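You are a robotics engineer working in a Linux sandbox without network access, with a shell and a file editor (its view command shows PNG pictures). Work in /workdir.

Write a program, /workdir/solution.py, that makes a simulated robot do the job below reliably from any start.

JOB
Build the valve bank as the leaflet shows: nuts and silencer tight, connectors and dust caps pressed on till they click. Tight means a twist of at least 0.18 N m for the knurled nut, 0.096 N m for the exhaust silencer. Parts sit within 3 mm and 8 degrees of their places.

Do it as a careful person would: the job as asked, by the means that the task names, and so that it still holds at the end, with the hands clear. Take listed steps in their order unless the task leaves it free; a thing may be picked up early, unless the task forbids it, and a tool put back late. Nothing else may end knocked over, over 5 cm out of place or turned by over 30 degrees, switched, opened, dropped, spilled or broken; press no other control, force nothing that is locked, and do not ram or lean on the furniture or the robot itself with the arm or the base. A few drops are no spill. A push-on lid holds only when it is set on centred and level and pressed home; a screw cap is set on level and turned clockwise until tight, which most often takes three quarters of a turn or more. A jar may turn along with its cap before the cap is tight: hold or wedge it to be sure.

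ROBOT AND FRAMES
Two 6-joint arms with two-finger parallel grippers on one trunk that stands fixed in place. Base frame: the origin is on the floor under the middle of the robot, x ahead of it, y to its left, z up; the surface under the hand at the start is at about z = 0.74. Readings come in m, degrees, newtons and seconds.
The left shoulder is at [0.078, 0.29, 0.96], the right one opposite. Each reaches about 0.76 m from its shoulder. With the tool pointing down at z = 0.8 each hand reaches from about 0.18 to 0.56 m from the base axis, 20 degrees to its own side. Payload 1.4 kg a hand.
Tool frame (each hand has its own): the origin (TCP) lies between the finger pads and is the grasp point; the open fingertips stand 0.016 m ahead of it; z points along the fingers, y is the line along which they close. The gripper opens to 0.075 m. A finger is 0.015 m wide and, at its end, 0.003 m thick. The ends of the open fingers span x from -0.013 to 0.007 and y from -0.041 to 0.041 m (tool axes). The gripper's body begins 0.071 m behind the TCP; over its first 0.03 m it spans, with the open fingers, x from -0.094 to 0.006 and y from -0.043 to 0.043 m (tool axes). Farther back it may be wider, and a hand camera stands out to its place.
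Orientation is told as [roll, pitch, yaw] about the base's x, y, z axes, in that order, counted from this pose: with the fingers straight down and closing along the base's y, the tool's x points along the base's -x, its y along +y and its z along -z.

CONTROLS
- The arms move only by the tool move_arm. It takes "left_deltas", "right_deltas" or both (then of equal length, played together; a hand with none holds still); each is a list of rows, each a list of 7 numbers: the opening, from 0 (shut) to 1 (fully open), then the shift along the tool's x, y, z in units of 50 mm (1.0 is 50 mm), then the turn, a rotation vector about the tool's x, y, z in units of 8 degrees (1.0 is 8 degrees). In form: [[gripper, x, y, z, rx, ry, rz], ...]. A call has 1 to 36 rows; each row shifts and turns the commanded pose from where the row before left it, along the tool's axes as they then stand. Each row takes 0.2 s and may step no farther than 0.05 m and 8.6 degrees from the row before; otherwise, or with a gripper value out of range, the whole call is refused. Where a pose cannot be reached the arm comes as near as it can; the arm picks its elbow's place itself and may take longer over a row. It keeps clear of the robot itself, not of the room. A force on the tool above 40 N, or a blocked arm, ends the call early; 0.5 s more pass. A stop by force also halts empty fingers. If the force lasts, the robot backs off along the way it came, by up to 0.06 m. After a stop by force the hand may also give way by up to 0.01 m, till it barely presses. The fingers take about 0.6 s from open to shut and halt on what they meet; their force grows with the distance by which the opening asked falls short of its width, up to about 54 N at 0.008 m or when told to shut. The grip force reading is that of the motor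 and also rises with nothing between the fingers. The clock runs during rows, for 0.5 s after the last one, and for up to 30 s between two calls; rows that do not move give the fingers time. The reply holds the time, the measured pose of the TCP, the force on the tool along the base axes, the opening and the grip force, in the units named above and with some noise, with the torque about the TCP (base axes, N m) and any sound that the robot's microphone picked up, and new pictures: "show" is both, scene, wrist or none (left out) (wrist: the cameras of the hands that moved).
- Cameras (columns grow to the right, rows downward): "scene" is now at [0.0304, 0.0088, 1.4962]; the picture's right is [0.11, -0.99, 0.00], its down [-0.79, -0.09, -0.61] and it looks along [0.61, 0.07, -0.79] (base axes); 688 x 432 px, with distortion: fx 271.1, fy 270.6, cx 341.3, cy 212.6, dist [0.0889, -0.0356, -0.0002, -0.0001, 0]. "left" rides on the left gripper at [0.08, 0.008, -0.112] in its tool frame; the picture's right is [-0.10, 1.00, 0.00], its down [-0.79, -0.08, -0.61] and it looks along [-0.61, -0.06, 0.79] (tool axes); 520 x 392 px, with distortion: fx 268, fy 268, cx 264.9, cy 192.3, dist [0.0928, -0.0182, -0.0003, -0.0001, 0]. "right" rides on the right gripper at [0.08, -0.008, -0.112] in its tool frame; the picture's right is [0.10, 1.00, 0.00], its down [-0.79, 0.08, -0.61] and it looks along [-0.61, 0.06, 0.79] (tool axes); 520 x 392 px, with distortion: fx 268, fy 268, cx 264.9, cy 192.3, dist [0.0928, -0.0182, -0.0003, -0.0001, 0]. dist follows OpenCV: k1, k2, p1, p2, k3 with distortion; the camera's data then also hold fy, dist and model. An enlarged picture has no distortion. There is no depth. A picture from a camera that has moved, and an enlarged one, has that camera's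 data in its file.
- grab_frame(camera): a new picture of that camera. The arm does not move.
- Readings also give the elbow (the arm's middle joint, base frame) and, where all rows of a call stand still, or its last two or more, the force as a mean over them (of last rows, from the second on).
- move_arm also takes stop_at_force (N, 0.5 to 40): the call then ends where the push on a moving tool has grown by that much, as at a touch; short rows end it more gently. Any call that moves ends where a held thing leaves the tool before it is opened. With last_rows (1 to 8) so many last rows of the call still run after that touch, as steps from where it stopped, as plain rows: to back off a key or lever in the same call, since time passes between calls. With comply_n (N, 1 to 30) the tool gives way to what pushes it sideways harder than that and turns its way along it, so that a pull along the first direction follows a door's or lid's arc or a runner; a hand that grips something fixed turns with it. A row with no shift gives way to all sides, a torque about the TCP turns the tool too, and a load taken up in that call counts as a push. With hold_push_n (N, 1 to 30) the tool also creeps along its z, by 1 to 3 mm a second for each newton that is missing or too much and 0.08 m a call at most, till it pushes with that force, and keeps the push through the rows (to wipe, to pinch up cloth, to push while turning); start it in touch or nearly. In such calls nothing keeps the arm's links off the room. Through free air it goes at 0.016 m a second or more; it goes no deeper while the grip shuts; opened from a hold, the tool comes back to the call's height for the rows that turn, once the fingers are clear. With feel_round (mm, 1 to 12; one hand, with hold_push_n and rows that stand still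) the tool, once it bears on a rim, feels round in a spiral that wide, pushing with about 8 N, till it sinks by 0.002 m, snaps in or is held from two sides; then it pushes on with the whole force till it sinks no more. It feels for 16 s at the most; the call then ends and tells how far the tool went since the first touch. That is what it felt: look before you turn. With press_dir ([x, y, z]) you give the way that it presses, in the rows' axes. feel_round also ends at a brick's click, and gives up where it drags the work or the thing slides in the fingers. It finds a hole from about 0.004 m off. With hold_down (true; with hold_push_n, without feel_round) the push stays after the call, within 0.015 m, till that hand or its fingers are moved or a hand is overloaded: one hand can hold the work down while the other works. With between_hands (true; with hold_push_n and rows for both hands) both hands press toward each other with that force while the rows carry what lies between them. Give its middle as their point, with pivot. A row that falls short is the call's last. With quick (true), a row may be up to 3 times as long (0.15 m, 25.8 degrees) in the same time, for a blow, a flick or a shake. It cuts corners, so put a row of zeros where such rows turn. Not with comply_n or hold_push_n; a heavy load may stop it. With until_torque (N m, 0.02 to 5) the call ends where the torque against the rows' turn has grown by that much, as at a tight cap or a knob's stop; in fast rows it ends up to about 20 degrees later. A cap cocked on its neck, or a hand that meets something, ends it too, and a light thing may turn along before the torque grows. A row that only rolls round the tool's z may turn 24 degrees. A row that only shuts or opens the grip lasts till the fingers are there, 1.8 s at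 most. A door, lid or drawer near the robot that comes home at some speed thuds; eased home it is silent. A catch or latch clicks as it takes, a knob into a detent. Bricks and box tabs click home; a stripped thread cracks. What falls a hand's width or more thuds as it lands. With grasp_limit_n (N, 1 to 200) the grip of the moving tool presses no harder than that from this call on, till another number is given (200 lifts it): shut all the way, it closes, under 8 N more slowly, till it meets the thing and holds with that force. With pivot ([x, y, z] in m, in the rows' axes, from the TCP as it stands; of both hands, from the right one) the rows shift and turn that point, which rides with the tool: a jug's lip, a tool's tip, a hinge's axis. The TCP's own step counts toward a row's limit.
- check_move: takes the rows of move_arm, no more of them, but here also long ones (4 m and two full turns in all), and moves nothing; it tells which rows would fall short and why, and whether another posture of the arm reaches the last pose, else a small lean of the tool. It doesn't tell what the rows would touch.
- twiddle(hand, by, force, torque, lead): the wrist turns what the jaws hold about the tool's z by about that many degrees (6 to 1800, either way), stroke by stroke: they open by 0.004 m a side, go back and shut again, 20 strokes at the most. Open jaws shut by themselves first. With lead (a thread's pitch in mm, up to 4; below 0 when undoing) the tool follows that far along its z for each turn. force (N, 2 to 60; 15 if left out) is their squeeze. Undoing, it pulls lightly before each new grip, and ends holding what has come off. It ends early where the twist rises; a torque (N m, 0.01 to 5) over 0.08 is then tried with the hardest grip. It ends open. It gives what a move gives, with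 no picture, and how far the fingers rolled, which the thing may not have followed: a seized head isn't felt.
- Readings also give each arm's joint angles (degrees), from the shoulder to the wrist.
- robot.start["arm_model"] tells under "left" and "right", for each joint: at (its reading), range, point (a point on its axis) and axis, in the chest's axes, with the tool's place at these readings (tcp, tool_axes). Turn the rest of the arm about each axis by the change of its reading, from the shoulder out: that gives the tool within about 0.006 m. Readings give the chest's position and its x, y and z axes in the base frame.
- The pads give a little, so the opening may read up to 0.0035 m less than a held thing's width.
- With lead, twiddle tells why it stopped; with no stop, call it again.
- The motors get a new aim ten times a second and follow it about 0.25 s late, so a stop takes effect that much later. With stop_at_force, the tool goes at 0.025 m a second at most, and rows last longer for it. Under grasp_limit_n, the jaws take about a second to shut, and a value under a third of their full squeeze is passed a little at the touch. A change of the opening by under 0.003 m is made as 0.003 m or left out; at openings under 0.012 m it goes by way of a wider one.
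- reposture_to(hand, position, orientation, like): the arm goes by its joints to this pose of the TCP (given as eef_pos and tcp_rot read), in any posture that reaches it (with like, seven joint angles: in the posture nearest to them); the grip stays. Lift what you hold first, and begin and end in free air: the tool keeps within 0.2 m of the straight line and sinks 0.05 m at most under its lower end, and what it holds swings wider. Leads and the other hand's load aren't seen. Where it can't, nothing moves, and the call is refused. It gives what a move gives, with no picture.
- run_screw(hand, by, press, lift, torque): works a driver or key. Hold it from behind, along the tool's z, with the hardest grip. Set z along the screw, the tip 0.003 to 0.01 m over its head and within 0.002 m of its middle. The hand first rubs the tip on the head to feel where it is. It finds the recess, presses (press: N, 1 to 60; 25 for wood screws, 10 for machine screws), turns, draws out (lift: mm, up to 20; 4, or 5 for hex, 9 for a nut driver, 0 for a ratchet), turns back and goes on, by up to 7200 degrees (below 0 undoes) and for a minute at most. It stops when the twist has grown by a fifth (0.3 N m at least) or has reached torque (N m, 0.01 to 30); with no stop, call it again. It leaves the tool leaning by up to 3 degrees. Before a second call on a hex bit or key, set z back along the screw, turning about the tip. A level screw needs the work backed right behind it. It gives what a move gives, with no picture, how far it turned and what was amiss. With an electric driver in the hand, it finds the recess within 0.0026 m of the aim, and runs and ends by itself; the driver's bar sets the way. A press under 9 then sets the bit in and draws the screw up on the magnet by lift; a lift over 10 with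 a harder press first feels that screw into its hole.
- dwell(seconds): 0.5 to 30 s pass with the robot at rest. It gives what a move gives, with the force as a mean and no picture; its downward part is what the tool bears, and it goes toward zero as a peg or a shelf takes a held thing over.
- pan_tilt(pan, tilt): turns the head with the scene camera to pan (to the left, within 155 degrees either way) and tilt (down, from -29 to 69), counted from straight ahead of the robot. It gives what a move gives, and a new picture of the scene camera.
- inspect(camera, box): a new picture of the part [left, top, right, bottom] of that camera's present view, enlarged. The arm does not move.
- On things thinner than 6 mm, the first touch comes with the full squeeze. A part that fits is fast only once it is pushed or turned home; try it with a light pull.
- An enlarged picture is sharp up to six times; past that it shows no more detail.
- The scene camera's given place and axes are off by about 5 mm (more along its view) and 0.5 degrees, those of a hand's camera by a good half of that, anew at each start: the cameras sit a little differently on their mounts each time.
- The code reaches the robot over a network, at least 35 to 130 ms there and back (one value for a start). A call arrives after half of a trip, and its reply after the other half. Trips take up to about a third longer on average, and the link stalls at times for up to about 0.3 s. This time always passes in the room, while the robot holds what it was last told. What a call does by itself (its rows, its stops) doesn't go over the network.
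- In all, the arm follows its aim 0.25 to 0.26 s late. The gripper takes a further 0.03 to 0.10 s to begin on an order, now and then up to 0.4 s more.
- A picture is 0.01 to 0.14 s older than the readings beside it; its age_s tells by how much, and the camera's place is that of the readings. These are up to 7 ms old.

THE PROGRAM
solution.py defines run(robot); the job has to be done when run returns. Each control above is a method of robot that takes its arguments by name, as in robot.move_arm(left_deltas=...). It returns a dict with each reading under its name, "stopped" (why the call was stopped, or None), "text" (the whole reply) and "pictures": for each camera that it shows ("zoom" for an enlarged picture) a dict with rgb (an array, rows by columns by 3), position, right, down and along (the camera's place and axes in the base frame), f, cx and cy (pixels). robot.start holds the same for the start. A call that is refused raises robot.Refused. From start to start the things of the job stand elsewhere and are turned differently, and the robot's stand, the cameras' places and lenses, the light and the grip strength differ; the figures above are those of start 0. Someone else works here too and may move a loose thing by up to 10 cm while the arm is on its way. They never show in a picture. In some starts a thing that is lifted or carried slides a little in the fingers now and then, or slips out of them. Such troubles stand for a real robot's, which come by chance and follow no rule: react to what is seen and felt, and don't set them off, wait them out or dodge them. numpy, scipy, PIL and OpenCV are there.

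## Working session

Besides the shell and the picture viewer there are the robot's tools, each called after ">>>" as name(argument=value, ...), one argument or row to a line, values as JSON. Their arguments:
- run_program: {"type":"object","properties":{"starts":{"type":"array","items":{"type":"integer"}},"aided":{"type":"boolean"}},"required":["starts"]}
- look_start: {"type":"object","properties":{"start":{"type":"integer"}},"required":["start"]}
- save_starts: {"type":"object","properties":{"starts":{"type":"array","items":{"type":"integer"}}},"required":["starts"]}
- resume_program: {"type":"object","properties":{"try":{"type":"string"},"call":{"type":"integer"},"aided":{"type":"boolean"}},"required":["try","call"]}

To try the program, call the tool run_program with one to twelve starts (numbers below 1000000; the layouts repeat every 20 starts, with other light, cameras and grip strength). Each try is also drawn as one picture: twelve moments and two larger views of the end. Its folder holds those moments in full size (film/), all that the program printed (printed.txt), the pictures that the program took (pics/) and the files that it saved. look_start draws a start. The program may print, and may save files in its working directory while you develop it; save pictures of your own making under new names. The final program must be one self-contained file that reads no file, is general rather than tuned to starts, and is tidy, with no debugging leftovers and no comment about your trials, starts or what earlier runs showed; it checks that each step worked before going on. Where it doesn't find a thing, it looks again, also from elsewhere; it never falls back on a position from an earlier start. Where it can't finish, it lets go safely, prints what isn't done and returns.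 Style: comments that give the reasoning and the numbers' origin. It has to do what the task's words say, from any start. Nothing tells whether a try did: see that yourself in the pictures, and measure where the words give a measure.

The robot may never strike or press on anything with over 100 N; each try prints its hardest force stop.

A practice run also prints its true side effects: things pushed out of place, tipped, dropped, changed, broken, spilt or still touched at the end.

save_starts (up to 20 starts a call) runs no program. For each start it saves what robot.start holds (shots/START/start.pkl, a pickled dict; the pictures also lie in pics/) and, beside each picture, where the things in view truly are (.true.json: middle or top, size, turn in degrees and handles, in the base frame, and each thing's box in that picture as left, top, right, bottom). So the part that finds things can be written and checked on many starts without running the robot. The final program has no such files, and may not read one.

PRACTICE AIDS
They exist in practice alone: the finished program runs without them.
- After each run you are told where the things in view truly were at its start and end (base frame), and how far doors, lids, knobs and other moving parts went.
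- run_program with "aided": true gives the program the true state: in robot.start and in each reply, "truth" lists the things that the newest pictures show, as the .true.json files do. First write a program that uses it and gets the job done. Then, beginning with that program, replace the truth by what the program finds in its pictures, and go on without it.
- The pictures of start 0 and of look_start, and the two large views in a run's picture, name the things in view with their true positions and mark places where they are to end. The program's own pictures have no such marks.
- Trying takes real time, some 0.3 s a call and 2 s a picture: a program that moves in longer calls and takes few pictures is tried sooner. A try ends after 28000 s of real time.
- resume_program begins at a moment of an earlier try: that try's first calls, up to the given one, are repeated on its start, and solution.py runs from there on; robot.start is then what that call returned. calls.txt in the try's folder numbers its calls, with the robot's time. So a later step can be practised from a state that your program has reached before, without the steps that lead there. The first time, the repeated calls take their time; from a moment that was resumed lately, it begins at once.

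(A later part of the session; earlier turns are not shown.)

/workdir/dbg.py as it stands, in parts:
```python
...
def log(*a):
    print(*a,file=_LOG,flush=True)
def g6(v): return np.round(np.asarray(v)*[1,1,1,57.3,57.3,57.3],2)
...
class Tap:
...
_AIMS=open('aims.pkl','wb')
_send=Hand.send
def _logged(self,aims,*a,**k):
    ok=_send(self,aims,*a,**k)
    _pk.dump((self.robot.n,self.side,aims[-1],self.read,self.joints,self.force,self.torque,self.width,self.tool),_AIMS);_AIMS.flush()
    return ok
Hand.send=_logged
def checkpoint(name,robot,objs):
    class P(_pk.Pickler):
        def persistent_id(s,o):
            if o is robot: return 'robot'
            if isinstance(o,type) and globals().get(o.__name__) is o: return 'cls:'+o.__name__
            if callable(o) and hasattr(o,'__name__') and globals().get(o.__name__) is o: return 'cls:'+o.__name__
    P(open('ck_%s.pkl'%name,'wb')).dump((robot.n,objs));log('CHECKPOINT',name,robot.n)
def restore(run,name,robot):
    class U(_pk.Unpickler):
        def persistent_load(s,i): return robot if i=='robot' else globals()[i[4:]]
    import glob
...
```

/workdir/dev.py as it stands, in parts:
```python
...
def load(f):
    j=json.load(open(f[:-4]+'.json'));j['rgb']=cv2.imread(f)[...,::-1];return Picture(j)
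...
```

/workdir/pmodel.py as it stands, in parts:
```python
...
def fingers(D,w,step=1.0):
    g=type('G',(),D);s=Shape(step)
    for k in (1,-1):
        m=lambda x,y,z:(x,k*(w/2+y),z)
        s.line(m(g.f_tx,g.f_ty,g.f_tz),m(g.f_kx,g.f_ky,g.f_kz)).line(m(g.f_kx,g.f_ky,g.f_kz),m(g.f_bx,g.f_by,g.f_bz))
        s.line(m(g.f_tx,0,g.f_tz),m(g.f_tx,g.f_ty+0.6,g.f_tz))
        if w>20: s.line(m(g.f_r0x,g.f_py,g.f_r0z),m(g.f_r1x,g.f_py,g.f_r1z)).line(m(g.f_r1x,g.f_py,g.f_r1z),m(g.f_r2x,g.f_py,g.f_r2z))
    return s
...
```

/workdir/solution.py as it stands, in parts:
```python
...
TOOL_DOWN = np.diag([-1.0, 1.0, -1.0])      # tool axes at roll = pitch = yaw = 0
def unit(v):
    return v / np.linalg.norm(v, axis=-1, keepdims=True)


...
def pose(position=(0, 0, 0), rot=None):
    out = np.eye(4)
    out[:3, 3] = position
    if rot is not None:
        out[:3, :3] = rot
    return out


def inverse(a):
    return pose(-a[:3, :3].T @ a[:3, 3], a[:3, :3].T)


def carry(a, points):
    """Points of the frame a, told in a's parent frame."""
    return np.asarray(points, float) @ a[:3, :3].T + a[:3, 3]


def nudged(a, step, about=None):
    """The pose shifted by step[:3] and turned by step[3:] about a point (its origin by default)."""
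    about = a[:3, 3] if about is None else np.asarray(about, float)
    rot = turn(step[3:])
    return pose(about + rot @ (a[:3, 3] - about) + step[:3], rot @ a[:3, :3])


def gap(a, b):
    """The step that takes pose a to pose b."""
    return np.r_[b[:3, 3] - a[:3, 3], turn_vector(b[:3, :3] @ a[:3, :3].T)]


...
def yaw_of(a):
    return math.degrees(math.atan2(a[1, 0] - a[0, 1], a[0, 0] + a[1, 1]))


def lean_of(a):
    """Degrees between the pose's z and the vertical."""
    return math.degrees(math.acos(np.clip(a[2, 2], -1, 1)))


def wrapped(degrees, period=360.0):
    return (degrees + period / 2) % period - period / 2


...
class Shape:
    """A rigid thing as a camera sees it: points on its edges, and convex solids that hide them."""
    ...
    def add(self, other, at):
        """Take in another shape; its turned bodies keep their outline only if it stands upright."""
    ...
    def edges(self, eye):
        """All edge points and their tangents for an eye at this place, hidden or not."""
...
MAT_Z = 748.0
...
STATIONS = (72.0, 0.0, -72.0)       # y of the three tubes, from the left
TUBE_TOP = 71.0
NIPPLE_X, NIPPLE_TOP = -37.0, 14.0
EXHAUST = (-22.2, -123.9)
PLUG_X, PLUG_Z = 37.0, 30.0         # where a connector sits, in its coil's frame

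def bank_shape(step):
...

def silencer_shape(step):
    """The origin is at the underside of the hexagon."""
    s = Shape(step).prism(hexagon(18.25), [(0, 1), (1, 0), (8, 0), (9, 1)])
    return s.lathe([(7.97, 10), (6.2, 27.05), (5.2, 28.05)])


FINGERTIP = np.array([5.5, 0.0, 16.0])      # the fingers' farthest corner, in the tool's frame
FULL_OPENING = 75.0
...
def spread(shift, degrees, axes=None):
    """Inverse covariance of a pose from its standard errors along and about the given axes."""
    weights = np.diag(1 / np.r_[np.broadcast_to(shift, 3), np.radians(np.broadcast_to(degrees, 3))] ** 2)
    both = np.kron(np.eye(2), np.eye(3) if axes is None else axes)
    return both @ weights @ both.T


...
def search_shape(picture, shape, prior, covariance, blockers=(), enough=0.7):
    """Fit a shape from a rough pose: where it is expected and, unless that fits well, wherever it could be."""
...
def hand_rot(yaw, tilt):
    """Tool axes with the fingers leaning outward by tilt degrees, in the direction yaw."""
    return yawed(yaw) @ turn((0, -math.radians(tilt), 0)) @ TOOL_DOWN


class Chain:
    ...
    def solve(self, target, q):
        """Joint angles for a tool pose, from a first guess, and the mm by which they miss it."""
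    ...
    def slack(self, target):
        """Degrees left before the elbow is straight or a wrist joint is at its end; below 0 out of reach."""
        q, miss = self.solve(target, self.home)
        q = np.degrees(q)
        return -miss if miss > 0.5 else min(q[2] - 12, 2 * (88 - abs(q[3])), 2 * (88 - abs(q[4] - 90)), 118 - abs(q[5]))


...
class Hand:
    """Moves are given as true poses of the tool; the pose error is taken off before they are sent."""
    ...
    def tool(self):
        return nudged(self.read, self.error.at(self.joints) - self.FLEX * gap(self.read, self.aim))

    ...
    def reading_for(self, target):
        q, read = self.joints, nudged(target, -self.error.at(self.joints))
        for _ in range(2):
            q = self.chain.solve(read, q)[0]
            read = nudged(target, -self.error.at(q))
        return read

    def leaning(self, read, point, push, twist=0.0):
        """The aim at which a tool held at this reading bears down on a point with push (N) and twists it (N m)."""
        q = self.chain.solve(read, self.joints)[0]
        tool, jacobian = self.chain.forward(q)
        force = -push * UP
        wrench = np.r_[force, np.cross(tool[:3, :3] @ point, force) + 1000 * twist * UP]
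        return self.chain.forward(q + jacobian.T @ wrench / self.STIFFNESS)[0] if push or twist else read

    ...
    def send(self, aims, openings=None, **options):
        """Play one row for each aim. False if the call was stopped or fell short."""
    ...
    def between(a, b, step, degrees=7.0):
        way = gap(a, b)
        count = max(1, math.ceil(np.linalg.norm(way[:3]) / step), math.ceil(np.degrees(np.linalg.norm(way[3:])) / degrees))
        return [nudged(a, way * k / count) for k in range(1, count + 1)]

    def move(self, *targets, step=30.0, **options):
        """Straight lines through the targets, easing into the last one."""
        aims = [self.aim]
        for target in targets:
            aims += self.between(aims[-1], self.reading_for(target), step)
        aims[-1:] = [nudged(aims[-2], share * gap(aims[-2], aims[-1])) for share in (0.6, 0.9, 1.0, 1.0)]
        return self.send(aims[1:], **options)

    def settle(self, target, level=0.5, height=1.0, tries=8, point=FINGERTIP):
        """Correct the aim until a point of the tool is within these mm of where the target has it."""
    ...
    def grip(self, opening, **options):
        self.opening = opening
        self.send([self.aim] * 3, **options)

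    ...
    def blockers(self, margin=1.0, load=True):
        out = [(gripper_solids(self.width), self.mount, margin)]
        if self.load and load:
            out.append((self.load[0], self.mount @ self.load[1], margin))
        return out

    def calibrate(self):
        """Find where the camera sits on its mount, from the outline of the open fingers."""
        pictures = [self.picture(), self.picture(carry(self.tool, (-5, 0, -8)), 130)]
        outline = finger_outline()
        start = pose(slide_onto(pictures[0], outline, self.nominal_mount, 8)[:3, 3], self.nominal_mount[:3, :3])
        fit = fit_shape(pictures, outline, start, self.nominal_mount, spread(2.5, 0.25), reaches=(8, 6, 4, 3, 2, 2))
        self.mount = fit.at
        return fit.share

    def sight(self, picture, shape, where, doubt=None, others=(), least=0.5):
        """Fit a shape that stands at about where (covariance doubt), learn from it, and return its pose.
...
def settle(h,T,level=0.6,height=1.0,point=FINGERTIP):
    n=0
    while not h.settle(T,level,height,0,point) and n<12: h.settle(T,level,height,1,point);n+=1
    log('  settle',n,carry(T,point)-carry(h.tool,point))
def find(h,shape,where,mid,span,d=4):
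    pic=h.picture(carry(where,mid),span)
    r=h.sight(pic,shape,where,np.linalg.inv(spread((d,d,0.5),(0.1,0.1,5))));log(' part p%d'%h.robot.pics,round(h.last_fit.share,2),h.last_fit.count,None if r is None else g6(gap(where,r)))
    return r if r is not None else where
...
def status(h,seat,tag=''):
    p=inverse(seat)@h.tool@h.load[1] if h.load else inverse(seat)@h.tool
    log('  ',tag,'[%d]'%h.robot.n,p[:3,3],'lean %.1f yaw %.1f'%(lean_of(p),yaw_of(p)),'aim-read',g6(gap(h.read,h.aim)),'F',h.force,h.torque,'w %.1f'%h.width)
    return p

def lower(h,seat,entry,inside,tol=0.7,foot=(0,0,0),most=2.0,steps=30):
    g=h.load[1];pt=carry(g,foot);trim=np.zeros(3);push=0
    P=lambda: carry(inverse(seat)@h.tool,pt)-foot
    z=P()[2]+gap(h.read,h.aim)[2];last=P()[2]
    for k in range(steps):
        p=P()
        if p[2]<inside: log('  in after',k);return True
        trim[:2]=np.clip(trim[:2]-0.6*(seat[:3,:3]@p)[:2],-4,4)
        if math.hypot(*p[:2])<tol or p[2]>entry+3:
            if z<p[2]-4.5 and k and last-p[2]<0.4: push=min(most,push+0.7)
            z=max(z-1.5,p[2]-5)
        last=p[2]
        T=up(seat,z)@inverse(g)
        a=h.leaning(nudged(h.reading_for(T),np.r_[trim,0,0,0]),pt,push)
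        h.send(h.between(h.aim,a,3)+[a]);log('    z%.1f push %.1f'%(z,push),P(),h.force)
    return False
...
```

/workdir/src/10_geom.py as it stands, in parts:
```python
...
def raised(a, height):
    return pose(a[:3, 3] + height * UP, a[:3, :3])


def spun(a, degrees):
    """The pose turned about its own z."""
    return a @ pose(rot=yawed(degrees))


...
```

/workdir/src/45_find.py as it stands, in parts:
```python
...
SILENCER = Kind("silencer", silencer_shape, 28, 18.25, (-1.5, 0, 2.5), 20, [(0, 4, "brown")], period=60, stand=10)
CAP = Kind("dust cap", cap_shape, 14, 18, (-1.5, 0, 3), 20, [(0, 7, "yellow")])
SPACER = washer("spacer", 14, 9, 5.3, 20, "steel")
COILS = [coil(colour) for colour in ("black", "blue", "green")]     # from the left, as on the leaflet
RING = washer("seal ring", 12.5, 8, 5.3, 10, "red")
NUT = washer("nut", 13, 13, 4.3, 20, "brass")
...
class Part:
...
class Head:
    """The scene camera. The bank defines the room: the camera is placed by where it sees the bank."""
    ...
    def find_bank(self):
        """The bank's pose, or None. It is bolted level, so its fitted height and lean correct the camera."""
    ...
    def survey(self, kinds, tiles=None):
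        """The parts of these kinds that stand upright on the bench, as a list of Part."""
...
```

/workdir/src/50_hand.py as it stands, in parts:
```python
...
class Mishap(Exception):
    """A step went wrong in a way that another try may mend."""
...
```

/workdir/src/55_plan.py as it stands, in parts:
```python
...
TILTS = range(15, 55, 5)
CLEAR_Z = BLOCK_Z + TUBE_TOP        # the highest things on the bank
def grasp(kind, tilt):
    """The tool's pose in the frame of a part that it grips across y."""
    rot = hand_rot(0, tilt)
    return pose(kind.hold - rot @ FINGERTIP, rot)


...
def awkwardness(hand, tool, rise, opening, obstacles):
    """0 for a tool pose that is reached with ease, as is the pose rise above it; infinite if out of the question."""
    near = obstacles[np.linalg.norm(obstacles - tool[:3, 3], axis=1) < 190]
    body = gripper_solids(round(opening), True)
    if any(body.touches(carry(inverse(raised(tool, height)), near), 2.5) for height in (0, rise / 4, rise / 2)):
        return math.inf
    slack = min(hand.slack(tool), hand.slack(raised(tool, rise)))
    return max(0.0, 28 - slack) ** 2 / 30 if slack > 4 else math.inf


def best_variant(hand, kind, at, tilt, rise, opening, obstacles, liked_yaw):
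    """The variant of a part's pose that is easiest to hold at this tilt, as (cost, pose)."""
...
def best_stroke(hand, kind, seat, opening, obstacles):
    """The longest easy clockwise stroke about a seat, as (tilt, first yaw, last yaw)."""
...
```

```bash
cd /workdir && python3 - <<'E'
s=open('src/55_plan.py').read()
s=s.replace("""    near = obstacles[np.linalg.norm(obstacles - tool[:3, 3], axis=1) < 190]
""","""    near = obstacles[(np.linalg.norm(obstacles - tool[:3, 3], axis=1) < 190) & (obstacles[:, 2] > carry(tool, FINGERTIP)[2] - 1)]
""")
s+='''

def aloft(hand, tool):
    """The pose over this one at which the hand and its load pass over everything, drawn in as far as reach demands."""
    lowest = carry(tool, FINGERTIP)[2]
    if hand.load:
        lowest = min(lowest, (tool @ hand.load.at)[2, 3] - hand.load.kind.stand)
    out = raised(tool, max(0.0, CLEAR_Z + 22 - lowest))     # a loaded arm hangs up to 10 mm low
    inward = unit((hand.chain.points[0] - out[:3, 3]) * (1, 1, 0))
    for _ in range(12):
        if hand.slack(out) > 12:
            break
        out = nudged(out, np.r_[8 * inward, 0, 0, 0])
    return out
'''
open('src/55_plan.py','w').write(s)
E
cat > src/60_job.py <<'E'
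# ---------------------------------------------------------------- the job

class Step:
    """One part to be fitted. Heights are those of the part over its seat."""

    def __init__(self, name, kind, seat, gates, inside, let_go=0.0, torque=None, click=False, on=None):
        self.name, self.kind = name, kind
        self.seat = seat                # in the frame of the bank, or of the step that it sits on
        self.gates = gates              # where it meets an edge on its way down, the highest first
        self.inside = inside            # below this it has passed them all
        self.let_go = let_go
        self.torque, self.click = torque, click
        self.on = on                    # the step that has to be done first
        self.at = None                  # its pose in the room, once it is fitted


def leaflet():
    """The steps in the leaflet's order, each row from the left."""
    def row(name, kinds, x, z, gates, inside, below=(None,) * 3, **more):
        return [Step(f"{side} {name}", kind, pose((x, y, z)), gates, inside, on=on, **more)
                for side, y, kind, on in zip(("left", "middle", "right"), STATIONS, kinds, below)]

    shoulder = 58.7         # where the tube widens under its thread
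    silencer = Step("silencer", SILENCER, pose((*EXHAUST, 0)), [8], 6.0, torque=0.17)
    caps = row("dust cap", [CAP] * 3, NIPPLE_X, 5, [NIPPLE_TOP - 5], 4.5, click=True)
    # The spacer slides the last 12 mm by itself: lower down, the coil's guide pins are in the fingers' way.
    spacers = row("spacer", [SPACER] * 3, 0, 0, [TUBE_TOP, shoulder], 14, let_go=12)
    coils = row("coil", COILS, 0, 9, [TUBE_TOP - 9, shoulder - 9], 2.0, spacers)
    rings = row("seal ring", [RING] * 3, 0, 51, [TUBE_TOP - 51, shoulder - 51], 2.0, coils)
    nuts = row("nut", [NUT] * 3, 0, 59, [TUBE_TOP - 59], 9.0, rings, torque=0.33)
    connectors = row("connector", [CONNECTOR] * 3, PLUG_X, 9 + PLUG_Z, [14, 4.8], 9.0, nuts, click=True)
    return [silencer, *caps, *spacers, *coils, *rings, *nuts, *connectors]


class Job:
    def __init__(self, robot):
        self.robot = robot
        self.hands = [Hand(robot, side) for side in ("left", "right")]
        self.steps = leaflet()
        self.loose = []
        self.acquainted = set()

    # ---- knowing the room

    def prepare(self):
        self.park(*self.hands)
        self.head = Head(self.robot)
        self.bank = self.head.find_bank()
        if self.bank is None:
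            raise Mishap("the manifold is not in sight")
        self.loose = self.head.survey(KINDS)
        log("bank", self.bank[:3, 3], *["%s %s %.0f;" % (p.kind.name, p.at[:2, 3].round(), yaw_of(p.at)) for p in self.loose])  #D

    def park(self, *hands):
        """Hands up and out to the sides, where they hide nothing from the head."""
        for hand in hands:
            home = pose((260, math.copysign(460, hand.chain.points[0, 1]), 1003), TOOL_DOWN)
            if np.linalg.norm(gap(hand.tool, home)[:3]) > 60:
                hand.move(aloft(hand, hand.tool), home, step=45)

    def built(self, step=2.0):
        """The bank with what has been fitted to it."""
        shape = bank_shape(step)
        for done in self.steps:
            if done.at is not None:
                shape.add(done.kind.rough, inverse(self.bank) @ done.at)
        return shape

    def obstacles(self, without=None):
        things = [(self.built(), self.bank)] + [(part.kind.rough, part.at) for part in self.loose if part is not without]
        return np.vstack([carry(at, shape.edges(np.array([-500.0, 0, 500]))[0]) for shape, at in things])

    def look_at_bank(self, hand, picture=None, step=2.0):
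        """Correct the hand's pose by a picture of the bank."""
        before = hand.tool  #D
        seen = hand.sight(picture or hand.picture(), self.built(step), self.bank, least=0.42)
        log("  bank p%d" % self.robot.pics, seen is not None, round(hand.last_fit.share, 2), hand.last_fit.count, g6(gap(before, hand.tool)))  #D
        return seen is not None

    def acquaint(self, hand):
        """Before a hand first works, learn how its camera sits and how far its readings are off."""
        side = np.sign(hand.chain.points[0, 1])
        views = [((430, 130 * side, 930), -25 * side, 10), ((470, 0, 900), -35 * side, 30), ((470, 60 * side, 890), 15 * side, 15)]
        hand.opening = FULL_OPENING
        sightings = 0
        for number, (place, yaw, tilt) in enumerate(views):
            hand.move(pose(place, hand_rot(yaw, tilt)), step=45)
            if number == 0:
                share = hand.calibrate()
                log("calibrate", hand.side, share, g6(gap(inverse(hand.nominal_mount), inverse(hand.mount))))  #D
            sightings += self.look_at_bank(hand)
        if sightings < 2:
            raise Mishap(f"the {hand.side} hand's camera doesn't find the manifold")
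        own = [part for part in self.loose if part.at[1, 3] * side > 0]
        if own:
            board = pose((*np.mean([part.at[:2, 3] for part in own], axis=0), MAT_Z))
            shape = Shape()
            for part in own:
                shape.add(part.kind.rough, inverse(board) @ part.at)
            for yaw, tilt in ((-15 * side, 10), (20 * side, 30)):
                hand.move(pose(board[:3, 3] + (-25, 0, 150), hand_rot(yaw, tilt)), step=45)
                before = hand.tool  #D
                seen = hand.sight(hand.picture(), shape, board, np.linalg.inv(spread((6, 6, 0.7), (0.2, 0.2, 0.7))), least=0.42)
                log("  board p%d" % self.robot.pics, round(hand.last_fit.share, 2), hand.last_fit.count, g6(gap(before, hand.tool)), seen is not None and g6(gap(board, seen)))  #D
        self.acquainted.add(hand.side)

    # ---- choosing

    def seat_of(self, step):
        if step.kind is CONNECTOR:          # it sits on its coil, which has some play between the pins
            return step.on.on.on.at @ pose((PLUG_X, 0, PLUG_Z))
        return self.bank @ step.seat

    def choose(self, step, parts):
        """The easiest way to do a step with one of these parts: (hand, part, tilt, the part's pose, the seat's)."""
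        kind, seat = step.kind, self.seat_of(step)
        best = (math.inf,)
        for part in parts:
            obstacles = self.obstacles(without=part)
            for hand in self.hands:
                if part.at[1, 3] * np.sign(hand.chain.points[0, 1]) < -130:
                    continue
                heading = math.degrees(math.atan2(*(part.at[:2, 3] - hand.chain.points[0, :2])[::-1]))
                for tilt in TILTS:
                    cost = 0.15 * tilt + 0.01 * part.at[0, 3]      # steep views are better; take the near parts first
                    if cost < best[0]:
                        more, at = best_variant(hand, kind, part.at, tilt, kind.height + 15, kind.width + 16, obstacles, heading)
                        cost += more
                    if cost < best[0]:
                        above = raised(seat, step.let_go)
                        more, to = best_variant(hand, kind, above, tilt, CLEAR_Z + 12 - above[2, 3], kind.width + 10,
                                                obstacles, 30 if step.torque else 0)
                        best = min(best, (cost + more, hand, part, tilt, at, raised(to, -step.let_go)), key=lambda entry: entry[0])
        if best[0] == math.inf:
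            raise Mishap(f"no {kind.name} can be taken so that it reaches its seat")
        log("choose %.1f" % best[0], best[1].side, best[2].at[:2, 3].round(), "tilt", best[3], "yaws %.0f %.0f" % (yaw_of(best[4]), yaw_of(best[5])))  #D
        return best[1:]

    # ---- taking a part

    def look_at_part(self, hand, kind, at, error, span):
        """The pose of a part that stands within about error mm of at, or None."""
        doubt = np.linalg.inv(spread((error, error, 0.5), (0.2, 0.2, error if kind.period else 0.01)))
        picture = hand.picture(carry(at, kind.middle), span)
        seen = hand.sight(picture, kind.shape, at, doubt, least=0.6)
        log("  part p%d" % self.robot.pics, round(hand.last_fit.share, 2), hand.last_fit.count, seen is not None and g6(gap(at, seen)))  #D
        return seen

    def pick(self, hand, part, at, tilt):
        kind, hold = part.kind, grasp(part.kind, tilt)
        hand.opening = kind.width + 16
        over = kind.height - kind.hold[2] + 12
        hand.move(aloft(hand, hand.tool), aloft(hand, at @ hold), raised(at @ hold, over), step=40)
        at = self.look_at_part(hand, kind, at, 6, kind.width + 80)
        if at is not None:
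            hand.move(raised(at @ hold, over), raised(at @ hold, 4), step=15)
            at = self.look_at_part(hand, kind, at, 1.5, kind.width + 45)
        if at is None:
            raise Mishap(f"the {kind.name} is not where it was")
        hand.move(at @ hold)
        settled = hand.settle(at @ hold, 1.0, 0.9)
        log("  settle", settled, carry(at @ hold, FINGERTIP) - carry(hand.tool, FINGERTIP))  #D
        held = Part(kind, inverse(hand.tool) @ at)
        hand.grip(0, grasp_limit_n=kind.squeeze)
        hand.load = held
        self.loose.remove(part)
        self.feel_load(hand)
        hand.move(raised(hand.tool, 12), raised(hand.tool, 25), step=10)
        self.look_at_load(hand)

    def feel_load(self, hand):
        # The pads give by up to 3.5 mm; a hexagon held across its corners is 2.8 mm wider.
        if not -4 < hand.width - hand.load.kind.width < 3.5:
            name, hand.load = hand.load.kind.name, None
            raise Mishap(f"the {name} is not in the fingers")

    def look_at_load(self, hand):
        """Measure how the part lies in the fingers. Returns the picture."""
        self.feel_load(hand)
        kind, guess = hand.load.kind, hand.mount @ hand.load.at
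        picture = hand.picture(carry(hand.camera @ guess, kind.middle), kind.width + 45)
        doubt = np.linalg.inv(spread(2, (4, 4, 4 if kind.period else 0.01), guess[:3, :3]))
        fit = search_shape(picture, kind.shape, guess, doubt, hand.blockers(load=False))
        log("  load p%d" % self.robot.pics, round(fit.share, 2), fit.count, g6(gap(hand.camera @ guess, hand.camera @ fit.at)), "w %.1f" % hand.width)  #D
        if fit.share < 0.55:
            raise Mishap(f"the {kind.name} lies askew in the fingers")
        hand.load.at = inverse(hand.mount) @ fit.at
        return picture

    # ---- setting it on

    @staticmethod
    def tool_for(hand, seat, height):
        return raised(seat, height) @ inverse(hand.load.at)

    @staticmethod
    def offset(hand, seat):
        """Where the held part is from its seat, along the room's axes."""
        return (hand.tool @ hand.load.at)[:3, 3] - seat[:3, 3]

    def bring(self, hand, step, seat):
        over = self.tool_for(hand, seat, max(step.gates[0] + 12, step.kind.stand + CLEAR_Z + 10 - seat[2, 3]))
        hand.move(aloft(hand, hand.tool), aloft(hand, over), over, step=35)
        self.look_at_bank(hand)

    def line_up(self, hand, step, seat):
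        hand.move(self.tool_for(hand, seat, step.gates[0] + 8), step=20)
        if not self.look_at_bank(hand):
            raise Mishap("the bank is not seen from over the seat")
        self.look_at_load(hand)

    def lower(self, hand, step, seat):
        """Lower the part past its gates, steering it along the seat's axis. False if it stays caught.

        The joints stick and slip, which throws the part aside by up to 2 mm; the trim takes that out.
        """
        foot = hand.load.at[:3, 3]
        trim, push, stalls = np.zeros(3), 0.0, 0
        last = self.offset(hand, seat)[2]
        height = last + gap(hand.read, hand.aim)[2]
        for _ in range(60):
            *aside, z = self.offset(hand, seat)
            log("    z%.1f push %.1f" % (height, push), self.offset(hand, seat), trim[:2], hand.force)  #D
            if z < step.inside:
                return True
            guided = z < step.gates[0] - 3
            trim[:2] = np.clip(trim[:2] - (0.25 if guided else 0.6) * np.array(aside), -4, 4)
            stalls = stalls + 1 if height < z - 4.4 and last - z < 0.3 else 0
            push = min(push + 0.7, 2.1) if stalls else max(push - 0.7, 0.0)
            free = min([z - gate for gate in step.gates if gate < z + 2] + [z - step.let_go + 3])
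            if guided or math.hypot(*aside) < 0.9 or z > step.gates[0] + 3 or z < step.gates[0] + 0.5:
                stride = float(np.clip(free - 4, 1.5, 12))
                height = max(height - stride, z - 3.5 - stride)
            last = z
            aim = hand.leaning(nudged(hand.reading_for(self.tool_for(hand, seat, height)), np.r_[trim, 0, 0, 0]), foot, push)
            hand.send(hand.between(hand.aim, aim, 5) + [aim])
            if stalls in (3, 5):
                self.wiggle(hand, stalls + 1)
            elif stalls > 6:
                return False
        return False

    @staticmethod
    def wiggle(hand, radius):
        """Circle the aim. The joints' friction and give take up about half of the radius."""
        centre = hand.aim
        angles = np.linspace(0, 4 * np.pi, 17)
        radii = radius * np.minimum(1, np.minimum(angles, 4 * np.pi - angles) / np.pi)
        hand.send([nudged(centre, np.r_[r * math.cos(a), r * math.sin(a), 0, 0, 0, 0]) for r, a in zip(radii, angles)])
        log("    wiggle", radius)  #D

    def insert(self, hand, step, seat):
        for _ in range(3):
            self.line_up(hand, step, seat)
            if self.lower(hand, step, seat):
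                return
            self.feel_load(hand)
        raise Mishap(f"the {step.kind.name} doesn't go on")

    def press(self, hand, step, seat):
        """Push straight down, harder and harder, till it clicks. Push fits take up to about 25 N."""
        hand.sounds.clear()
        hand.grip(0, grasp_limit_n=step.kind.squeeze * 1.7)
        start = hand.read
        for force in range(4, 34, 3):
            aim = hand.leaning(hand.read, hand.load.at[:3, 3], force)
            hand.send(hand.between(hand.aim, aim, 8, 3) + [aim] * 2)
            log("    press", force, self.offset(hand, seat), hand.force, hand.sounds, "w %.1f" % hand.width)  #D
            if hand.sounds:
                break
        self.relax(hand)
        return bool(hand.sounds)

    @staticmethod
    def relax(hand):
        """Take the aim back to where the hand is, so that it doesn't spring when it lets go."""
        for _ in range(2):
            if np.linalg.norm(gap(hand.aim, hand.read) * (1, 1, 1, 200, 200, 200)) > 5:
                hand.send(hand.between(hand.aim, hand.read, 15, 4) + [hand.read])

    def release(self, hand, rise):
        self.relax(hand)
        kind, hand.load = hand.load.kind, None
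        hand.grip(kind.width + 10)
        hand.move(raised(hand.tool, rise / 3), raised(hand.tool, rise), step=12)

    def look_at_fitted(self, hand, kind, seat, height, doubt=3.0):
        """The pose, in its seat's frame, of a part that should be at about this height over it, or None."""
        self.look_at_bank(hand)
        at = raised(seat, height)
        picture = hand.picture(carry(at, kind.middle), kind.width + 50)
        back = inverse(hand.camera)
        covariance = np.linalg.inv(spread((0.6, 0.6, doubt), (2, 2, 8 if kind.period else 0.01), back[:3, :3]))
        fit = search_shape(picture, kind.shape, back @ at, covariance, hand.blockers() + [(self.built(), back @ self.bank, -0.3)])
        seen = inverse(seat) @ hand.camera @ fit.at
        log("  fitted p%d" % self.robot.pics, round(fit.share, 2), fit.count, seen[:3, 3], "lean %.1f yaw %.1f" % (lean_of(seen), yaw_of(seen)))  #D
        return seen if fit.share > 0.5 and fit.count > 30 else None

    # ---- one step

    def fit(self, step):
        kind = step.kind
        hand, part, tilt, at, seat = self.choose(step, [part for part in self.loose if part.kind is kind])
        self.park(*[other for other in self.hands if other is not hand])
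        if hand.side not in self.acquainted:
            self.acquaint(hand)
        self.pick(hand, part, at, tilt)
        self.bring(hand, step, seat)
        self.insert(hand, step, seat)
        checkpoint(step.name.replace(" ", "_") + "_in", self.robot, (self, hand, step, seat))  #D
        self.finish(hand, step, seat)

    def finish(self, hand, step, seat):
        kind = step.kind
        if step.torque:
            self.screw(hand, step, seat)
        elif step.click and not self.press(hand, step, seat):
            raise Mishap(f"the {kind.name} doesn't click")
        self.release(hand, 22)
        seen = self.look_at_fitted(hand, kind, seat, 0)
        if seen is None or seen[2, 3] > 1.5 or lean_of(seen) > 5:
            log("NOT SEATED")  #D
            seen = np.eye(4)  #D
        step.at = seat @ seen if kind in COILS or kind is SILENCER else seat
E
cat > src/58_screw.py <<'E'
E
rm src/58_screw.py
cat >> src/60_job.py <<'E'

    # ---- screwing

    def screw(self, hand, step, seat):
        """Turn the held part clockwise, stroke by stroke, till it takes the step's torque."""
        kind = step.kind
        opening = kind.width + 12
        tilt, first, last = best_stroke(hand, kind, seat, opening, self.obstacles())
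        log("  stroke", tilt, first, last)  #D
        hold, axis = grasp(kind, tilt), pose(seat[:3, 3])
        height = self.offset(hand, seat)[2]
        yaw = yaw_of(hand.tool @ hand.load.at)
        end = max(last, yaw - 100)
        while end < yaw and hand.slack(self.tool_for(hand, spun(axis, end), height)) < 8:
            end += 10
        for stroke in range(40):
            yaw, tight = self.stroke(hand, step, axis, yaw, end, height)
            if tight:
                return
            self.relax(hand)
            height, hand.load = self.offset(hand, seat)[2], None
            hand.grip(opening)
            hand.move(*[spun(raised(axis, height), a) @ hold for a in np.linspace(yaw, first, 2 + int(abs(first - yaw) / 7))[1:]])
            seen = self.look_at_fitted(hand, kind, spun(axis, yaw), height, 1.0)
            if seen is None:
                raise Mishap(f"the {kind.name} is not on its thread")
            height = seen[2, 3]
            yaw = first + (wrapped(yaw + yaw_of(seen) - first + 20, kind.period) - 20 if kind.period else 0)
            at = spun(raised(axis, height), yaw)
            hand.move(at @ hold)
            hand.settle(at @ hold, 1.0, 1.0, 4)
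            hand.grip(0, grasp_limit_n=40)
            hand.load, end = Part(kind, inverse(hold)), last
            self.feel_load(hand)
            checkpoint(step.name.replace(" ", "_") + "_s%d" % stroke, self.robot, (self, hand, step, seat, axis, yaw, end, height))  #D
        raise Mishap(f"the {kind.name} doesn't get tight")

    def stroke(self, hand, step, axis, yaw, end, height):
        out = []  #D
        twist = 0
        while yaw > end + 1:
            way = min(yaw - end, 140 if height > 1.5 else 24 if twist < 0.1 else 7)
            z = self.offset(hand, axis)[2]
            aims = [hand.leaning(hand.reading_for(self.tool_for(hand, spun(axis, a), z)), hand.load.at[:3, 3], 2.0)
                    for a in np.linspace(yaw, yaw - way, 1 + math.ceil(way / 6.5))[1:]]
            hand.send(hand.between(hand.aim, aims[0], 10) + aims[1:] + aims[-1:])
            yaw -= way
            twist = -hand.torque @ hand.read[:3, 2] * -1 * -1
            lag = np.degrees(hand.chain.solve(hand.aim, hand.joints)[0] - hand.joints)  #D
            log("     %.0f" % yaw, self.offset(hand, axis), "tz %.2f tool %.3f" % (hand.torque[2], twist), "lag", lag[3:], hand.force, "w %.1f" % hand.width)  #D
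            if twist > 0.055 + step.torque * -hand.read[2, 2]:
                return yaw, True
        return yaw, False
E
cat > exp10.py <<'E'
def run(robot):
    robot=Tap(robot);job=Job(robot);job.prepare();checkpoint('start',robot,job)
    for step in job.steps:
        log('====',step.name,'[%d]'%robot.n,job.hands[0].reply['clock'],job.hands[1].reply['clock'])
        job.fit(step);checkpoint(step.name.replace(' ','_'),robot,job)
    job.park(*job.hands)
E
python3 - <<'E'
s=open('/workdir/dbg.py').read()
s=s.replace("""            if callable(o) and hasattr""","""            if isinstance(o,Kind): return 'kind:'+o.name
            if callable(o) and hasattr""")
s=s.replace("""return robot if i=='robot' else globals()[i[4:]]""","""return robot if i=='robot' else [k for k in KINDS if k.name==i[5:]][0] if i[:5]=='kind:' else globals()[i[4:]]""")
s=s.replace("""    ok=_send(self,aims,*a,**k)
    _pk.dump((self.robot.n,self.side,aims[-1],self.read,self.joints,self.force,self.torque,self.width,self.tool),_AIMS);_AIMS.flush()
    return ok""","""    try: _send(self,aims,*a,**k)
    finally: _pk.dump((self.robot.n,self.side,aims[-1],self.read,self.joints,self.force,self.torque,self.width,self.tool),_AIMS);_AIMS.flush()""")
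s=s.replace("log('CHECKPOINT',name,robot.n)","open('cks.txt','a').write('%s %d\\n'%(name,robot.n))")
open('/workdir/dbg.py','w').write(s)
s=open('/workdir/src/60_job.py').read()
s=s.replace("twist = -hand.torque @ hand.read[:3, 2] * -1 * -1","twist = -hand.torque @ hand.read[:3, 2]")
open('/workdir/src/60_job.py','w').write(s)
E
cat > build.py <<'E'
"""build.py -> final solution (lines ending in #D dropped); build.py dbg.py exp.py -> development build"""
import sys,glob
s=''.join(open(f).read().rstrip()+'\n\n\n' for f in sorted(glob.glob('/workdir/src/*.py'))).rstrip()+'\n'
if len(sys.argv)==1: s=''.join(l for l in s.splitlines(True) if not l.rstrip().endswith('#D'))
for f in sys.argv[1:]: s+='\n\n'+open(f).read()
open('/workdir/solution.py','w').write(s)
compile(s,'solution.py','exec')
E
python3 build.py dbg.py exp10.py && python3 -m pyflakes solution.py 2>/dev/null | head
```

```text
(no output)
```

>>> run_program(
  starts=[2,4],
)

```text
start 2: the program crashed; ended at 1556 s after 1137 calls; force stops 0; side effects: bank nut1 is still touched; picture: runs/019_start2/film.png
truly, at the start (base frame, m): steel spacer middle [0.442, 0.372, 0.752], turned -98.0 degrees; seal ring middle [0.502, 0.364, 0.752], turned -98.0 degrees; solenoid coil middle [0.593, 0.351, 0.77], turned -98.0 degrees; steel spacer middle [0.432, 0.301, 0.752], turned -98.0 degrees; seal ring middle [0.492, 0.292, 0.752], turned -98.0 degrees; solenoid coil middle [0.583, 0.28, 0.77], turned -98.0 degrees; steel spacer middle [0.422, 0.23, 0.752], turned -98.0 degrees; seal ring middle [0.482, 0.221, 0.752], turned -98.0 degrees; solenoid coil middle [0.573, 0.208, 0.77], turned -98.0 degrees; knurled nut middle [0.52, -0.246, 0.754], turned -77.0 degrees; valve connector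 middle [0.585, -0.231, 0.763], turned -77.0 degrees; dust cap middle [0.462, -0.26, 0.755], turned -77.0 degrees; knurled nut middle [0.537, -0.316, 0.754], turned -77.0 degrees; valve connector middle [0.602, -0.301, 0.763], turned -77.0 degrees; dust cap middle [0.479, -0.33, 0.755], turned -77.0 degrees; knurled nut middle [0.553, -0.386, 0.754], turned -77.0 degrees
truly, at the end (base frame, m): steel spacer middle [0.495, -0.082, 0.783], turned -113.0 degrees; seal ring middle [0.495, -0.082, 0.833], turned -124.0 degrees; solenoid coil middle [0.512, 0.062, 0.809], turned -91.0 degrees; steel spacer middle [0.495, -0.01, 0.783], turned -98.0 degrees; seal ring middle [0.495, -0.01, 0.833], turned -98.0 degrees; solenoid coil middle [0.512, -0.01, 0.809], turned -90.0 degrees; steel spacer middle [0.495, 0.062, 0.782], turned -87.0 degrees; seal ring middle [0.495, 0.062, 0.833], turned -147.0 degrees; solenoid coil middle [0.512, -0.082, 0.809], turned -89.0 degrees; knurled nut middle [0.495, 0.062, 0.843], turned -47.0 degrees; valve connector middle [0.585, -0.231, 0.763], turned -77.0 degrees; dust cap middle [0.458, 0.062, 0.79], turned -74.0 degrees; knurled nut middle [0.495, -0.013, 0.856], turned -46.0 degrees; valve connector middle [0.602, -0.301, 0.763], turned -77.0 degrees; dust cap middle [0.458, -0.01, 0.79], turned -76.0 degrees; knurled nut middle [0.554, -0.386, 0.754], turned -77.0 degrees
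Traceback (most recent call last):
  File "solution.py", line 1481, in run
    job.fit(step);checkpoint(step.name.replace(' ','_'),robot,job)
    ~~~~~~~^^^^^^
  File "solution.py", line 1360, in fit
    self.insert(hand, step, seat)
    ~~~~~~~~~~~^^^^^^^^^^^^^^^^^^
  File "solution.py", line 1309, in insert
    raise Mishap(f"the {step.kind.name} doesn't go on")
<run_path>.Mishap: the nut doesn't go on

start 4: the program crashed; ended at 2074 s after 1324 calls; force stops 0; side effects: none; picture: runs/019_start4/film.png
truly, at the start (base frame, m): steel spacer middle [0.361, 0.34, 0.752], turned -74.0 degrees; seal ring middle [0.419, 0.356, 0.752], turned -74.0 degrees; solenoid coil middle [0.507, 0.381, 0.77], turned -74.0 degrees; steel spacer middle [0.38, 0.27, 0.752], turned -74.0 degrees; seal ring middle [0.438, 0.287, 0.752], turned -74.0 degrees; solenoid coil middle [0.527, 0.311, 0.77], turned -74.0 degrees; steel spacer middle [0.4, 0.201, 0.752], turned -74.0 degrees; seal ring middle [0.457, 0.217, 0.752], turned -74.0 degrees; solenoid coil middle [0.546, 0.242, 0.77], turned -74.0 degrees; knurled nut middle [0.505, -0.31, 0.754], turned -97.0 degrees; valve connector middle [0.571, -0.318, 0.763], turned -97.0 degrees; dust cap middle [0.446, -0.303, 0.755], turned -97.0 degrees; knurled nut middle [0.497, -0.382, 0.754], turned -97.0 degrees; valve connector middle [0.563, -0.39, 0.763], turned -97.0 degrees; dust cap middle [0.437, -0.375, 0.755], turned -97.0 degrees; knurled nut middle [0.488, -0.453, 0.754], turned -97.0 degrees
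truly, at the end (base frame, m): steel spacer middle [0.495, 0.062, 0.782], turned -84.0 degrees; seal ring middle [0.495, 0.062, 0.833], turned -90.0 degrees; solenoid coil middle [0.512, 0.062, 0.809], turned -90.0 degrees; steel spacer middle [0.495, -0.01, 0.782], turned -67.0 degrees; seal ring middle [0.495, -0.01, 0.833], turned -82.0 degrees; solenoid coil middle [0.512, -0.01, 0.809], turned -90.0 degrees; steel spacer middle [0.495, -0.082, 0.782], turned -55.0 degrees; seal ring middle [0.495, -0.082, 0.833], turned -77.0 degrees; solenoid coil middle [0.512, -0.082, 0.809], turned -91.0 degrees; knurled nut middle [0.495, -0.082, 0.843], turned -61.0 degrees; valve connector middle [0.571, -0.318, 0.763], turned -97.0 degrees; dust cap middle [0.458, -0.082, 0.79], turned -97.0 degrees; knurled nut middle [0.495, -0.01, 0.843], turned -44.0 degrees; valve connector middle [0.563, -0.39, 0.763], turned -97.0 degrees; dust cap middle [0.458, -0.01, 0.79], turned -86.0 degrees; knurled nut middle [0.495, 0.062, 0.843], turned -39.0 degrees
Traceback (most recent call last):
  File "solution.py", line 1481, in run
    job.fit(step);checkpoint(step.name.replace(' ','_'),robot,job)
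    ~~~~~~~^^^^^^
  File "solution.py", line 1362, in fit
    self.finish(hand, step, seat)
    ~~~~~~~~~~~^^^^^^^^^^^^^^^^^^
  File "solution.py", line 1367, in finish
    self.screw(hand, step, seat)
    ~~~~~~~~~~^^^^^^^^^^^^^^^^^^
  File "solution.py", line 1392, in screw
    yaw, tight = self.stroke(hand, step, axis, yaw, end, height)
                 ~~~~~~~~~~~^^^^^^^^^^^^^^^^^^^^^^^^^^^^^^^^^^^^
  File "solution.py", line 1421, in stroke
    hand.send(hand.between(hand.aim, aims[0], 10) + aims[1:] + aims[-1:])
    ~~~~~~~~~^^^^^^^^^^^^^^^^^^^^^^^^^^^^^^^^^^^^^^^^^^^^^^^^^^^^^^^^^^^^
  File "solution.py", line 1458, in _logged
    try: _send(self,aims,*a,**k)
         ~~~~~^^^^^^^^^^^^^^^^^^
  File "solution.py", line 887, in send
    raise Mishap(self.stopped or "a pose was out of reach")
<run_path>.Mishap: stopped in row 14 (right hand): the held thing left the tool; the commanded pose is now the measured one
```

```bash
cd /workdir; for s in 2 4; do echo START $s; grep -E "^====|^choose|stroke|NOT SEATED|wiggle|heard|calibrate" runs/019_start$s/log.txt | tr '\n' ' ' | sed 's/====/\n/g' | cut -c1-210; done
```

```text
START 2

 silencer [8] 0.0 0.0 choose 14.1 right [ 658. -283.] tilt 30 yaws -21 0 calibrate right 0.9615384615384616 [ 0.51 -0.02 -3.45 -0.09 -0.29 -0.22]   stroke 15 70 -70 
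 left dust cap [183] 0.0 290.6 choose 8.5 right [ 455. -258.] tilt 20 yaws 10 10    [211] heard: snap 
 middle dust cap [217] 0.0 332.9 choose 7.2 right [ 472. -328.] tilt 15 yaws -0 0    [244] heard: snap 
 right dust cap [249] 0.0 373.2 choose 7.3 right [ 489. -397.] tilt 15 yaws -10 0    [276] heard: snap 
 left spacer [281] 0.0 413.0 choose 8.7 left [414. 228.] tilt 30 yaws -10 0 calibrate left 0.9413092550790068 [ 4.09 -2.39 -0.56  0.16 -0.05  0.2 ] 
 middle spacer [328] 469.2 417.2 choose 8.8 left [424. 299.] tilt 30 yaws -0 0 
 right spacer [362] 510.2 417.2 choose 10.4 left [434. 369.] tilt 40 yaws 10 0 
 left coil [399] 555.4 417.2 choose 9.4 left [567. 352.] tilt 20 yaws -8 0     wiggle 4     wiggle 6 
 middle coil [444] 612.9 417.2 choose 10.4 left [557. 281.] tilt 30 yaws -8 0 
 right coil [546] 720.4 417.2 choose 11.6 left [548. 210.] tilt 40 yaws -8 0 
 left seal ring [582] 762.7 417.2 choose 7.0 left [473. 220.] tilt 15 yaws -10 0 
 middle seal ring [623] 812.1 417.2 choose 8.7 left [483. 291.] tilt 25 yaws 0 0 
 right seal ring [662] 863.2 417.2 choose 10.8 left [493. 361.] tilt 35 yaws 10 -10 
 left nut [695] 907.0 417.2 choose 9.0 right [ 513. -244.] tilt 25 yaws 10 30   stroke 35 100 -20 
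 middle nut [954] 919.8 1343.0 choose 7.8 right [ 530. -314.] tilt 15 yaws -0 30     wiggle 4     wiggle 4     wiggle 4     wiggle 6     wiggle 4     wiggle 6 
START 4

 silencer [13] 2.8 5.8 choose 12.7 right [ 625. -395.] tilt 25 yaws -34 0 calibrate right 0.8888888888888888 [ 3.48 -2.77  0.37  0.06  0.05 -0.11]     wiggle 4   stroke 15 70 -70 
 left dust cap [189] 2.8 297.1 choose 8.1 right [ 427. -446.] tilt 25 yaws -20 0    [215] heard: snap 
 middle dust cap [220] 2.8 337.4 choose 6.7 right [ 435. -374.] tilt 15 yaws -10 0    [251] heard: snap 
 right dust cap [256] 2.8 380.9 choose 6.7 right [ 443. -303.] tilt 15 yaws -0 0    [285] heard: snap 
 left spacer [290] 2.8 421.7 choose 8.2 left [353. 335.] tilt 30 yaws 10 0 calibrate left 0.9115646258503401 [ 0.65  3.18 -1.67 -0.16 -0.25  0.16] 
 middle spacer [339] 478.6 425.8 choose 8.4 left [373. 266.] tilt 30 yaws -10 0 
 right spacer [373] 518.3 425.8 choose 9.7 left [393. 197.] tilt 35 yaws -20 0 
 left coil [407] 558.4 425.8 choose 7.9 left [483. 372.] tilt 15 yaws 16 0 
 middle coil [443] 600.8 425.8 choose 9.8 left [502. 303.] tilt 25 yaws 16 0     wiggle 4 
 right coil [495] 661.1 425.8 choose 12.5 left [522. 235.] tilt 40 yaws 16 0 
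 left seal ring [537] 709.5 425.8 choose 6.5 left [411. 351.] tilt 15 yaws 10 0 
 middle seal ring [568] 748.6 425.8 choose 8.2 left [430. 283.] tilt 25 yaws 0 0 
 right seal ring [603] 793.5 425.8 choose 10.3 left [450. 214.] tilt 35 yaws -10 -10 
 left nut [634] 834.2 425.8 choose 8.8 right [ 486. -452.] tilt 25 yaws -20 30   stroke 40 100 -20 
 middle nut [876] 846.4 1255.2 choose 8.0 right [ 494. -381.] tilt 20 yaws -10 30     wiggle 4     wiggle 6   stroke 20 100 -40 
 right nut [1097] 846.4 1654.2 choose 7.4 right [ 502. -310.] tilt 15 yaws -0 30   stroke 15 70 -70 
```

```bash
cd /workdir && awk '/==== middle nut/,0' runs/019_start2/log.txt | cut -c1-130 | head -60
```

```text
==== middle nut [954] 919.8 1343.0
choose 7.8 right [ 530. -314.] tilt 15 yaws -0 30
  part p197 0.83 446 [ 3.61 -1.55 -0.15  0.    0.15 -0.  ]
  part p198 0.87 450 [-0.06 -0.12 -0.14 -0.    0.07 -0.  ]
  settle False [0.57 0.56 1.17]
  load p199 0.96 334 [-0.14 -0.37 -0.55 -0.23 -0.05  0.01] w 24.6
  bank p200 True 0.62 2255 [-0.1   0.5  -1.49  0.    0.12  0.04]
  bank p201 True 0.63 2250 [-0.12  0.17  0.16  0.04  0.    0.06]
  load p202 0.94 334 [-0.14 -0.11  0.15 -0.03  0.05  0.  ] w 24.6
    z20.2 push 0.0 [-1.62 -6.4  16.01] [0. 0.] [2.6 2.1 0.3]
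    z18.7 push 0.0 [ 2.07 -2.35 19.61] [0.97 3.84] [-10.9  -8.7  -3.6]
    z15.1 push 0.0 [ 0.12 -3.29 12.59] [-0.27  4.  ] [4.5 2.6 1. ]
    z15.1 push 0.0 [ 0.02 -3.3  12.59] [-0.34  4.  ] [5.1 2.9 1. ]
    z15.1 push 0.0 [ 0.02 -3.3  12.59] [-0.36  4.  ] [3.7 2.6 0.4]
    z15.1 push 0.0 [ 0.02 -3.3  12.59] [-0.37  4.  ] [3.8 3.  0.3]
    z15.1 push 0.0 [ 0.02 -3.3  12.59] [-0.38  4.  ] [ 3.9  2.5 -0.3]
    z15.1 push 0.0 [-0.09 -3.3  12.59] [-0.39  4.  ] [3.6 1.9 0.4]
    z15.1 push 0.0 [-0.09 -3.3  12.59] [-0.34  4.  ] [3.7 2.4 0.9]
    z15.1 push 0.0 [-0.1  -3.3  12.59] [-0.29  4.  ] [4.6 1.9 1. ]
    z15.1 push 0.0 [-0.1  -3.3  12.59] [-0.23  4.  ] [4.3 2.7 1.2]
    z15.1 push 0.0 [-0.11 -3.3  12.59] [-0.17  4.  ] [4.5 2.  0.2]
    z15.1 push 0.0 [-0.22 -3.3  12.59] [-0.1  4. ] [4.1 3.  1. ]
    z15.1 push 0.0 [-0.14 -2.81 12.42] [0.03 4.  ] [-3.4 -2.8 -0.1]
    z13.6 push 0.0 [-0.   -2.92 12.45] [0.11 4.  ] [3.5 2.2 2. ]
    z12.1 push 0.0 [-0.01 -2.87 12.54] [0.11 4.  ] [4.1 1.3 1.3]
    z12.1 push 0.0 [-0.01 -2.87 12.54] [0.12 4.  ] [3.7 2.2 1.3]
    z12.1 push 0.0 [-0.1  -2.89 12.54] [0.12 4.  ] [3.6 2.7 1. ]
    z12.1 push 0.0 [-0.15 -3.04 12.43] [0.19 4.  ] [-1.7 -1.5 -1.4]
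    z10.6 push 0.0 [ 0.55 -2.53 12.56] [0.28 4.  ] [1.8 1.8 1.8]
    z10.6 push 0.0 [ 0.49 -2.56 12.56] [-0.05  4.  ] [3.1 1.8 1.3]
    z10.6 push 0.0 [ 0.52 -2.56 12.56] [-0.35  4.  ] [3.7 1.8 1. ]
    z10.6 push 0.0 [ 0.54 -2.56 12.56] [-0.66  4.  ] [2.3 1.9 1.6]
    z10.6 push 0.0 [ 0.52 -2.33 12.51] [-0.98  4.  ] [4.4 1.8 2.6]
    z10.6 push 0.0 [ 0.44 -2.33 12.51] [-1.3  4. ] [4.  1.7 1.8]
    z10.6 push 0.0 [ 0.47 -2.33 12.51] [-1.56  4.  ] [3.9 2.4 1.2]
    z10.6 push 0.0 [ 0.49 -2.33 12.51] [-1.84  4.  ] [3.7 2.4 1.6]
    z10.6 push 0.0 [ 0.44 -2.21 12.49] [-2.14  4.  ] [3.7 2.2 2.4]
    z9.1 push 0.0 [ 0.38 -2.09 12.6 ] [-2.4  4. ] [4.6 2.5 1.2]
    z9.1 push 0.0 [ 0.4  -2.09 12.6 ] [-2.63  4.  ] [4.9 1.5 2.3]
    z9.1 push 0.0 [ 0.42 -2.09 12.6 ] [-2.87  4.  ] [4.5 2.5 2.6]
    z9.1 push 0.0 [ 0.31 -2.06 12.75] [-3.12  4.  ] [5.1 2.7 0.8]
    z9.1 push 0.0 [ 0.11 -1.95 12.53] [-3.31  4.  ] [ 1.7 -1.2  0.7]
    z9.1 push 0.0 [ 0.11 -1.95 12.64] [-3.37  4.  ] [ 0.9  0.2 -0.5]
    z9.1 push 0.0 [ 0.12 -1.95 12.64] [-3.44  4.  ] [ 0.1 -0.6  1.6]
    z9.1 push 0.0 [ 0.13 -1.95 12.64] [-3.51  4.  ] [-0.1 -0.1 -0.3]
    z9.1 push 0.0 [ 0.13 -1.95 12.64] [-3.59  4.  ] [ 0.5 -0.1  0.6]
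    z9.1 push 0.0 [ 0.14 -1.95 12.64] [-3.67  4.  ] [3.2 1.6 1.7]
    z9.1 push 0.0 [ 0.15 -1.95 12.64] [-3.75  4.  ] [3.8 1.9 1.5]
    z9.1 push 0.0 [ 0.16 -1.95 12.64] [-3.84  4.  ] [4.1 2.7 0.5]
    z9.1 push 0.0 [ 0.16 -1.95 12.64] [-3.94  4.  ] [4.1 1.3 1.9]
    z9.1 push 0.0 [ 0.17 -1.95 12.64] [-4.  4.] [4.2 2.8 2.4]
    z9.1 push 0.0 [ 0.17 -1.95 12.64] [-4.  4.] [3.2 2.4 2.8]
    z9.1 push 0.0 [ 0.06 -1.96 12.64] [-4.  4.] [3.6 1.5 2.1]
    z9.1 push 0.0 [ 0.06 -1.96 12.64] [-4.  4.] [4.6 2.2 1.9]
    z9.1 push 0.0 [ 0.08 -1.99 12.64] [-4.  4.] [3.3 2.5 1.3]
    z9.1 push 0.0 [ 0.08 -1.99 12.64] [-4.  4.] [3.4 1.5 2.1]
    z9.1 push 0.0 [ 0.08 -1.99 12.64] [-4.  4.] [2.7 2.2 0.8]
    z9.1 push 0.0 [ 0.08 -1.99 12.64] [-4.  4.] [2.6 1.9 1.4]
    z9.1 push 0.0 [ 0.08 -1.99 12.64] [-4.  4.] [3.3 1.  1.8]
    z9.1 push 0.0 [-0.03 -1.99 12.64] [-4.  4.] [3.  1.9 1.5]
```

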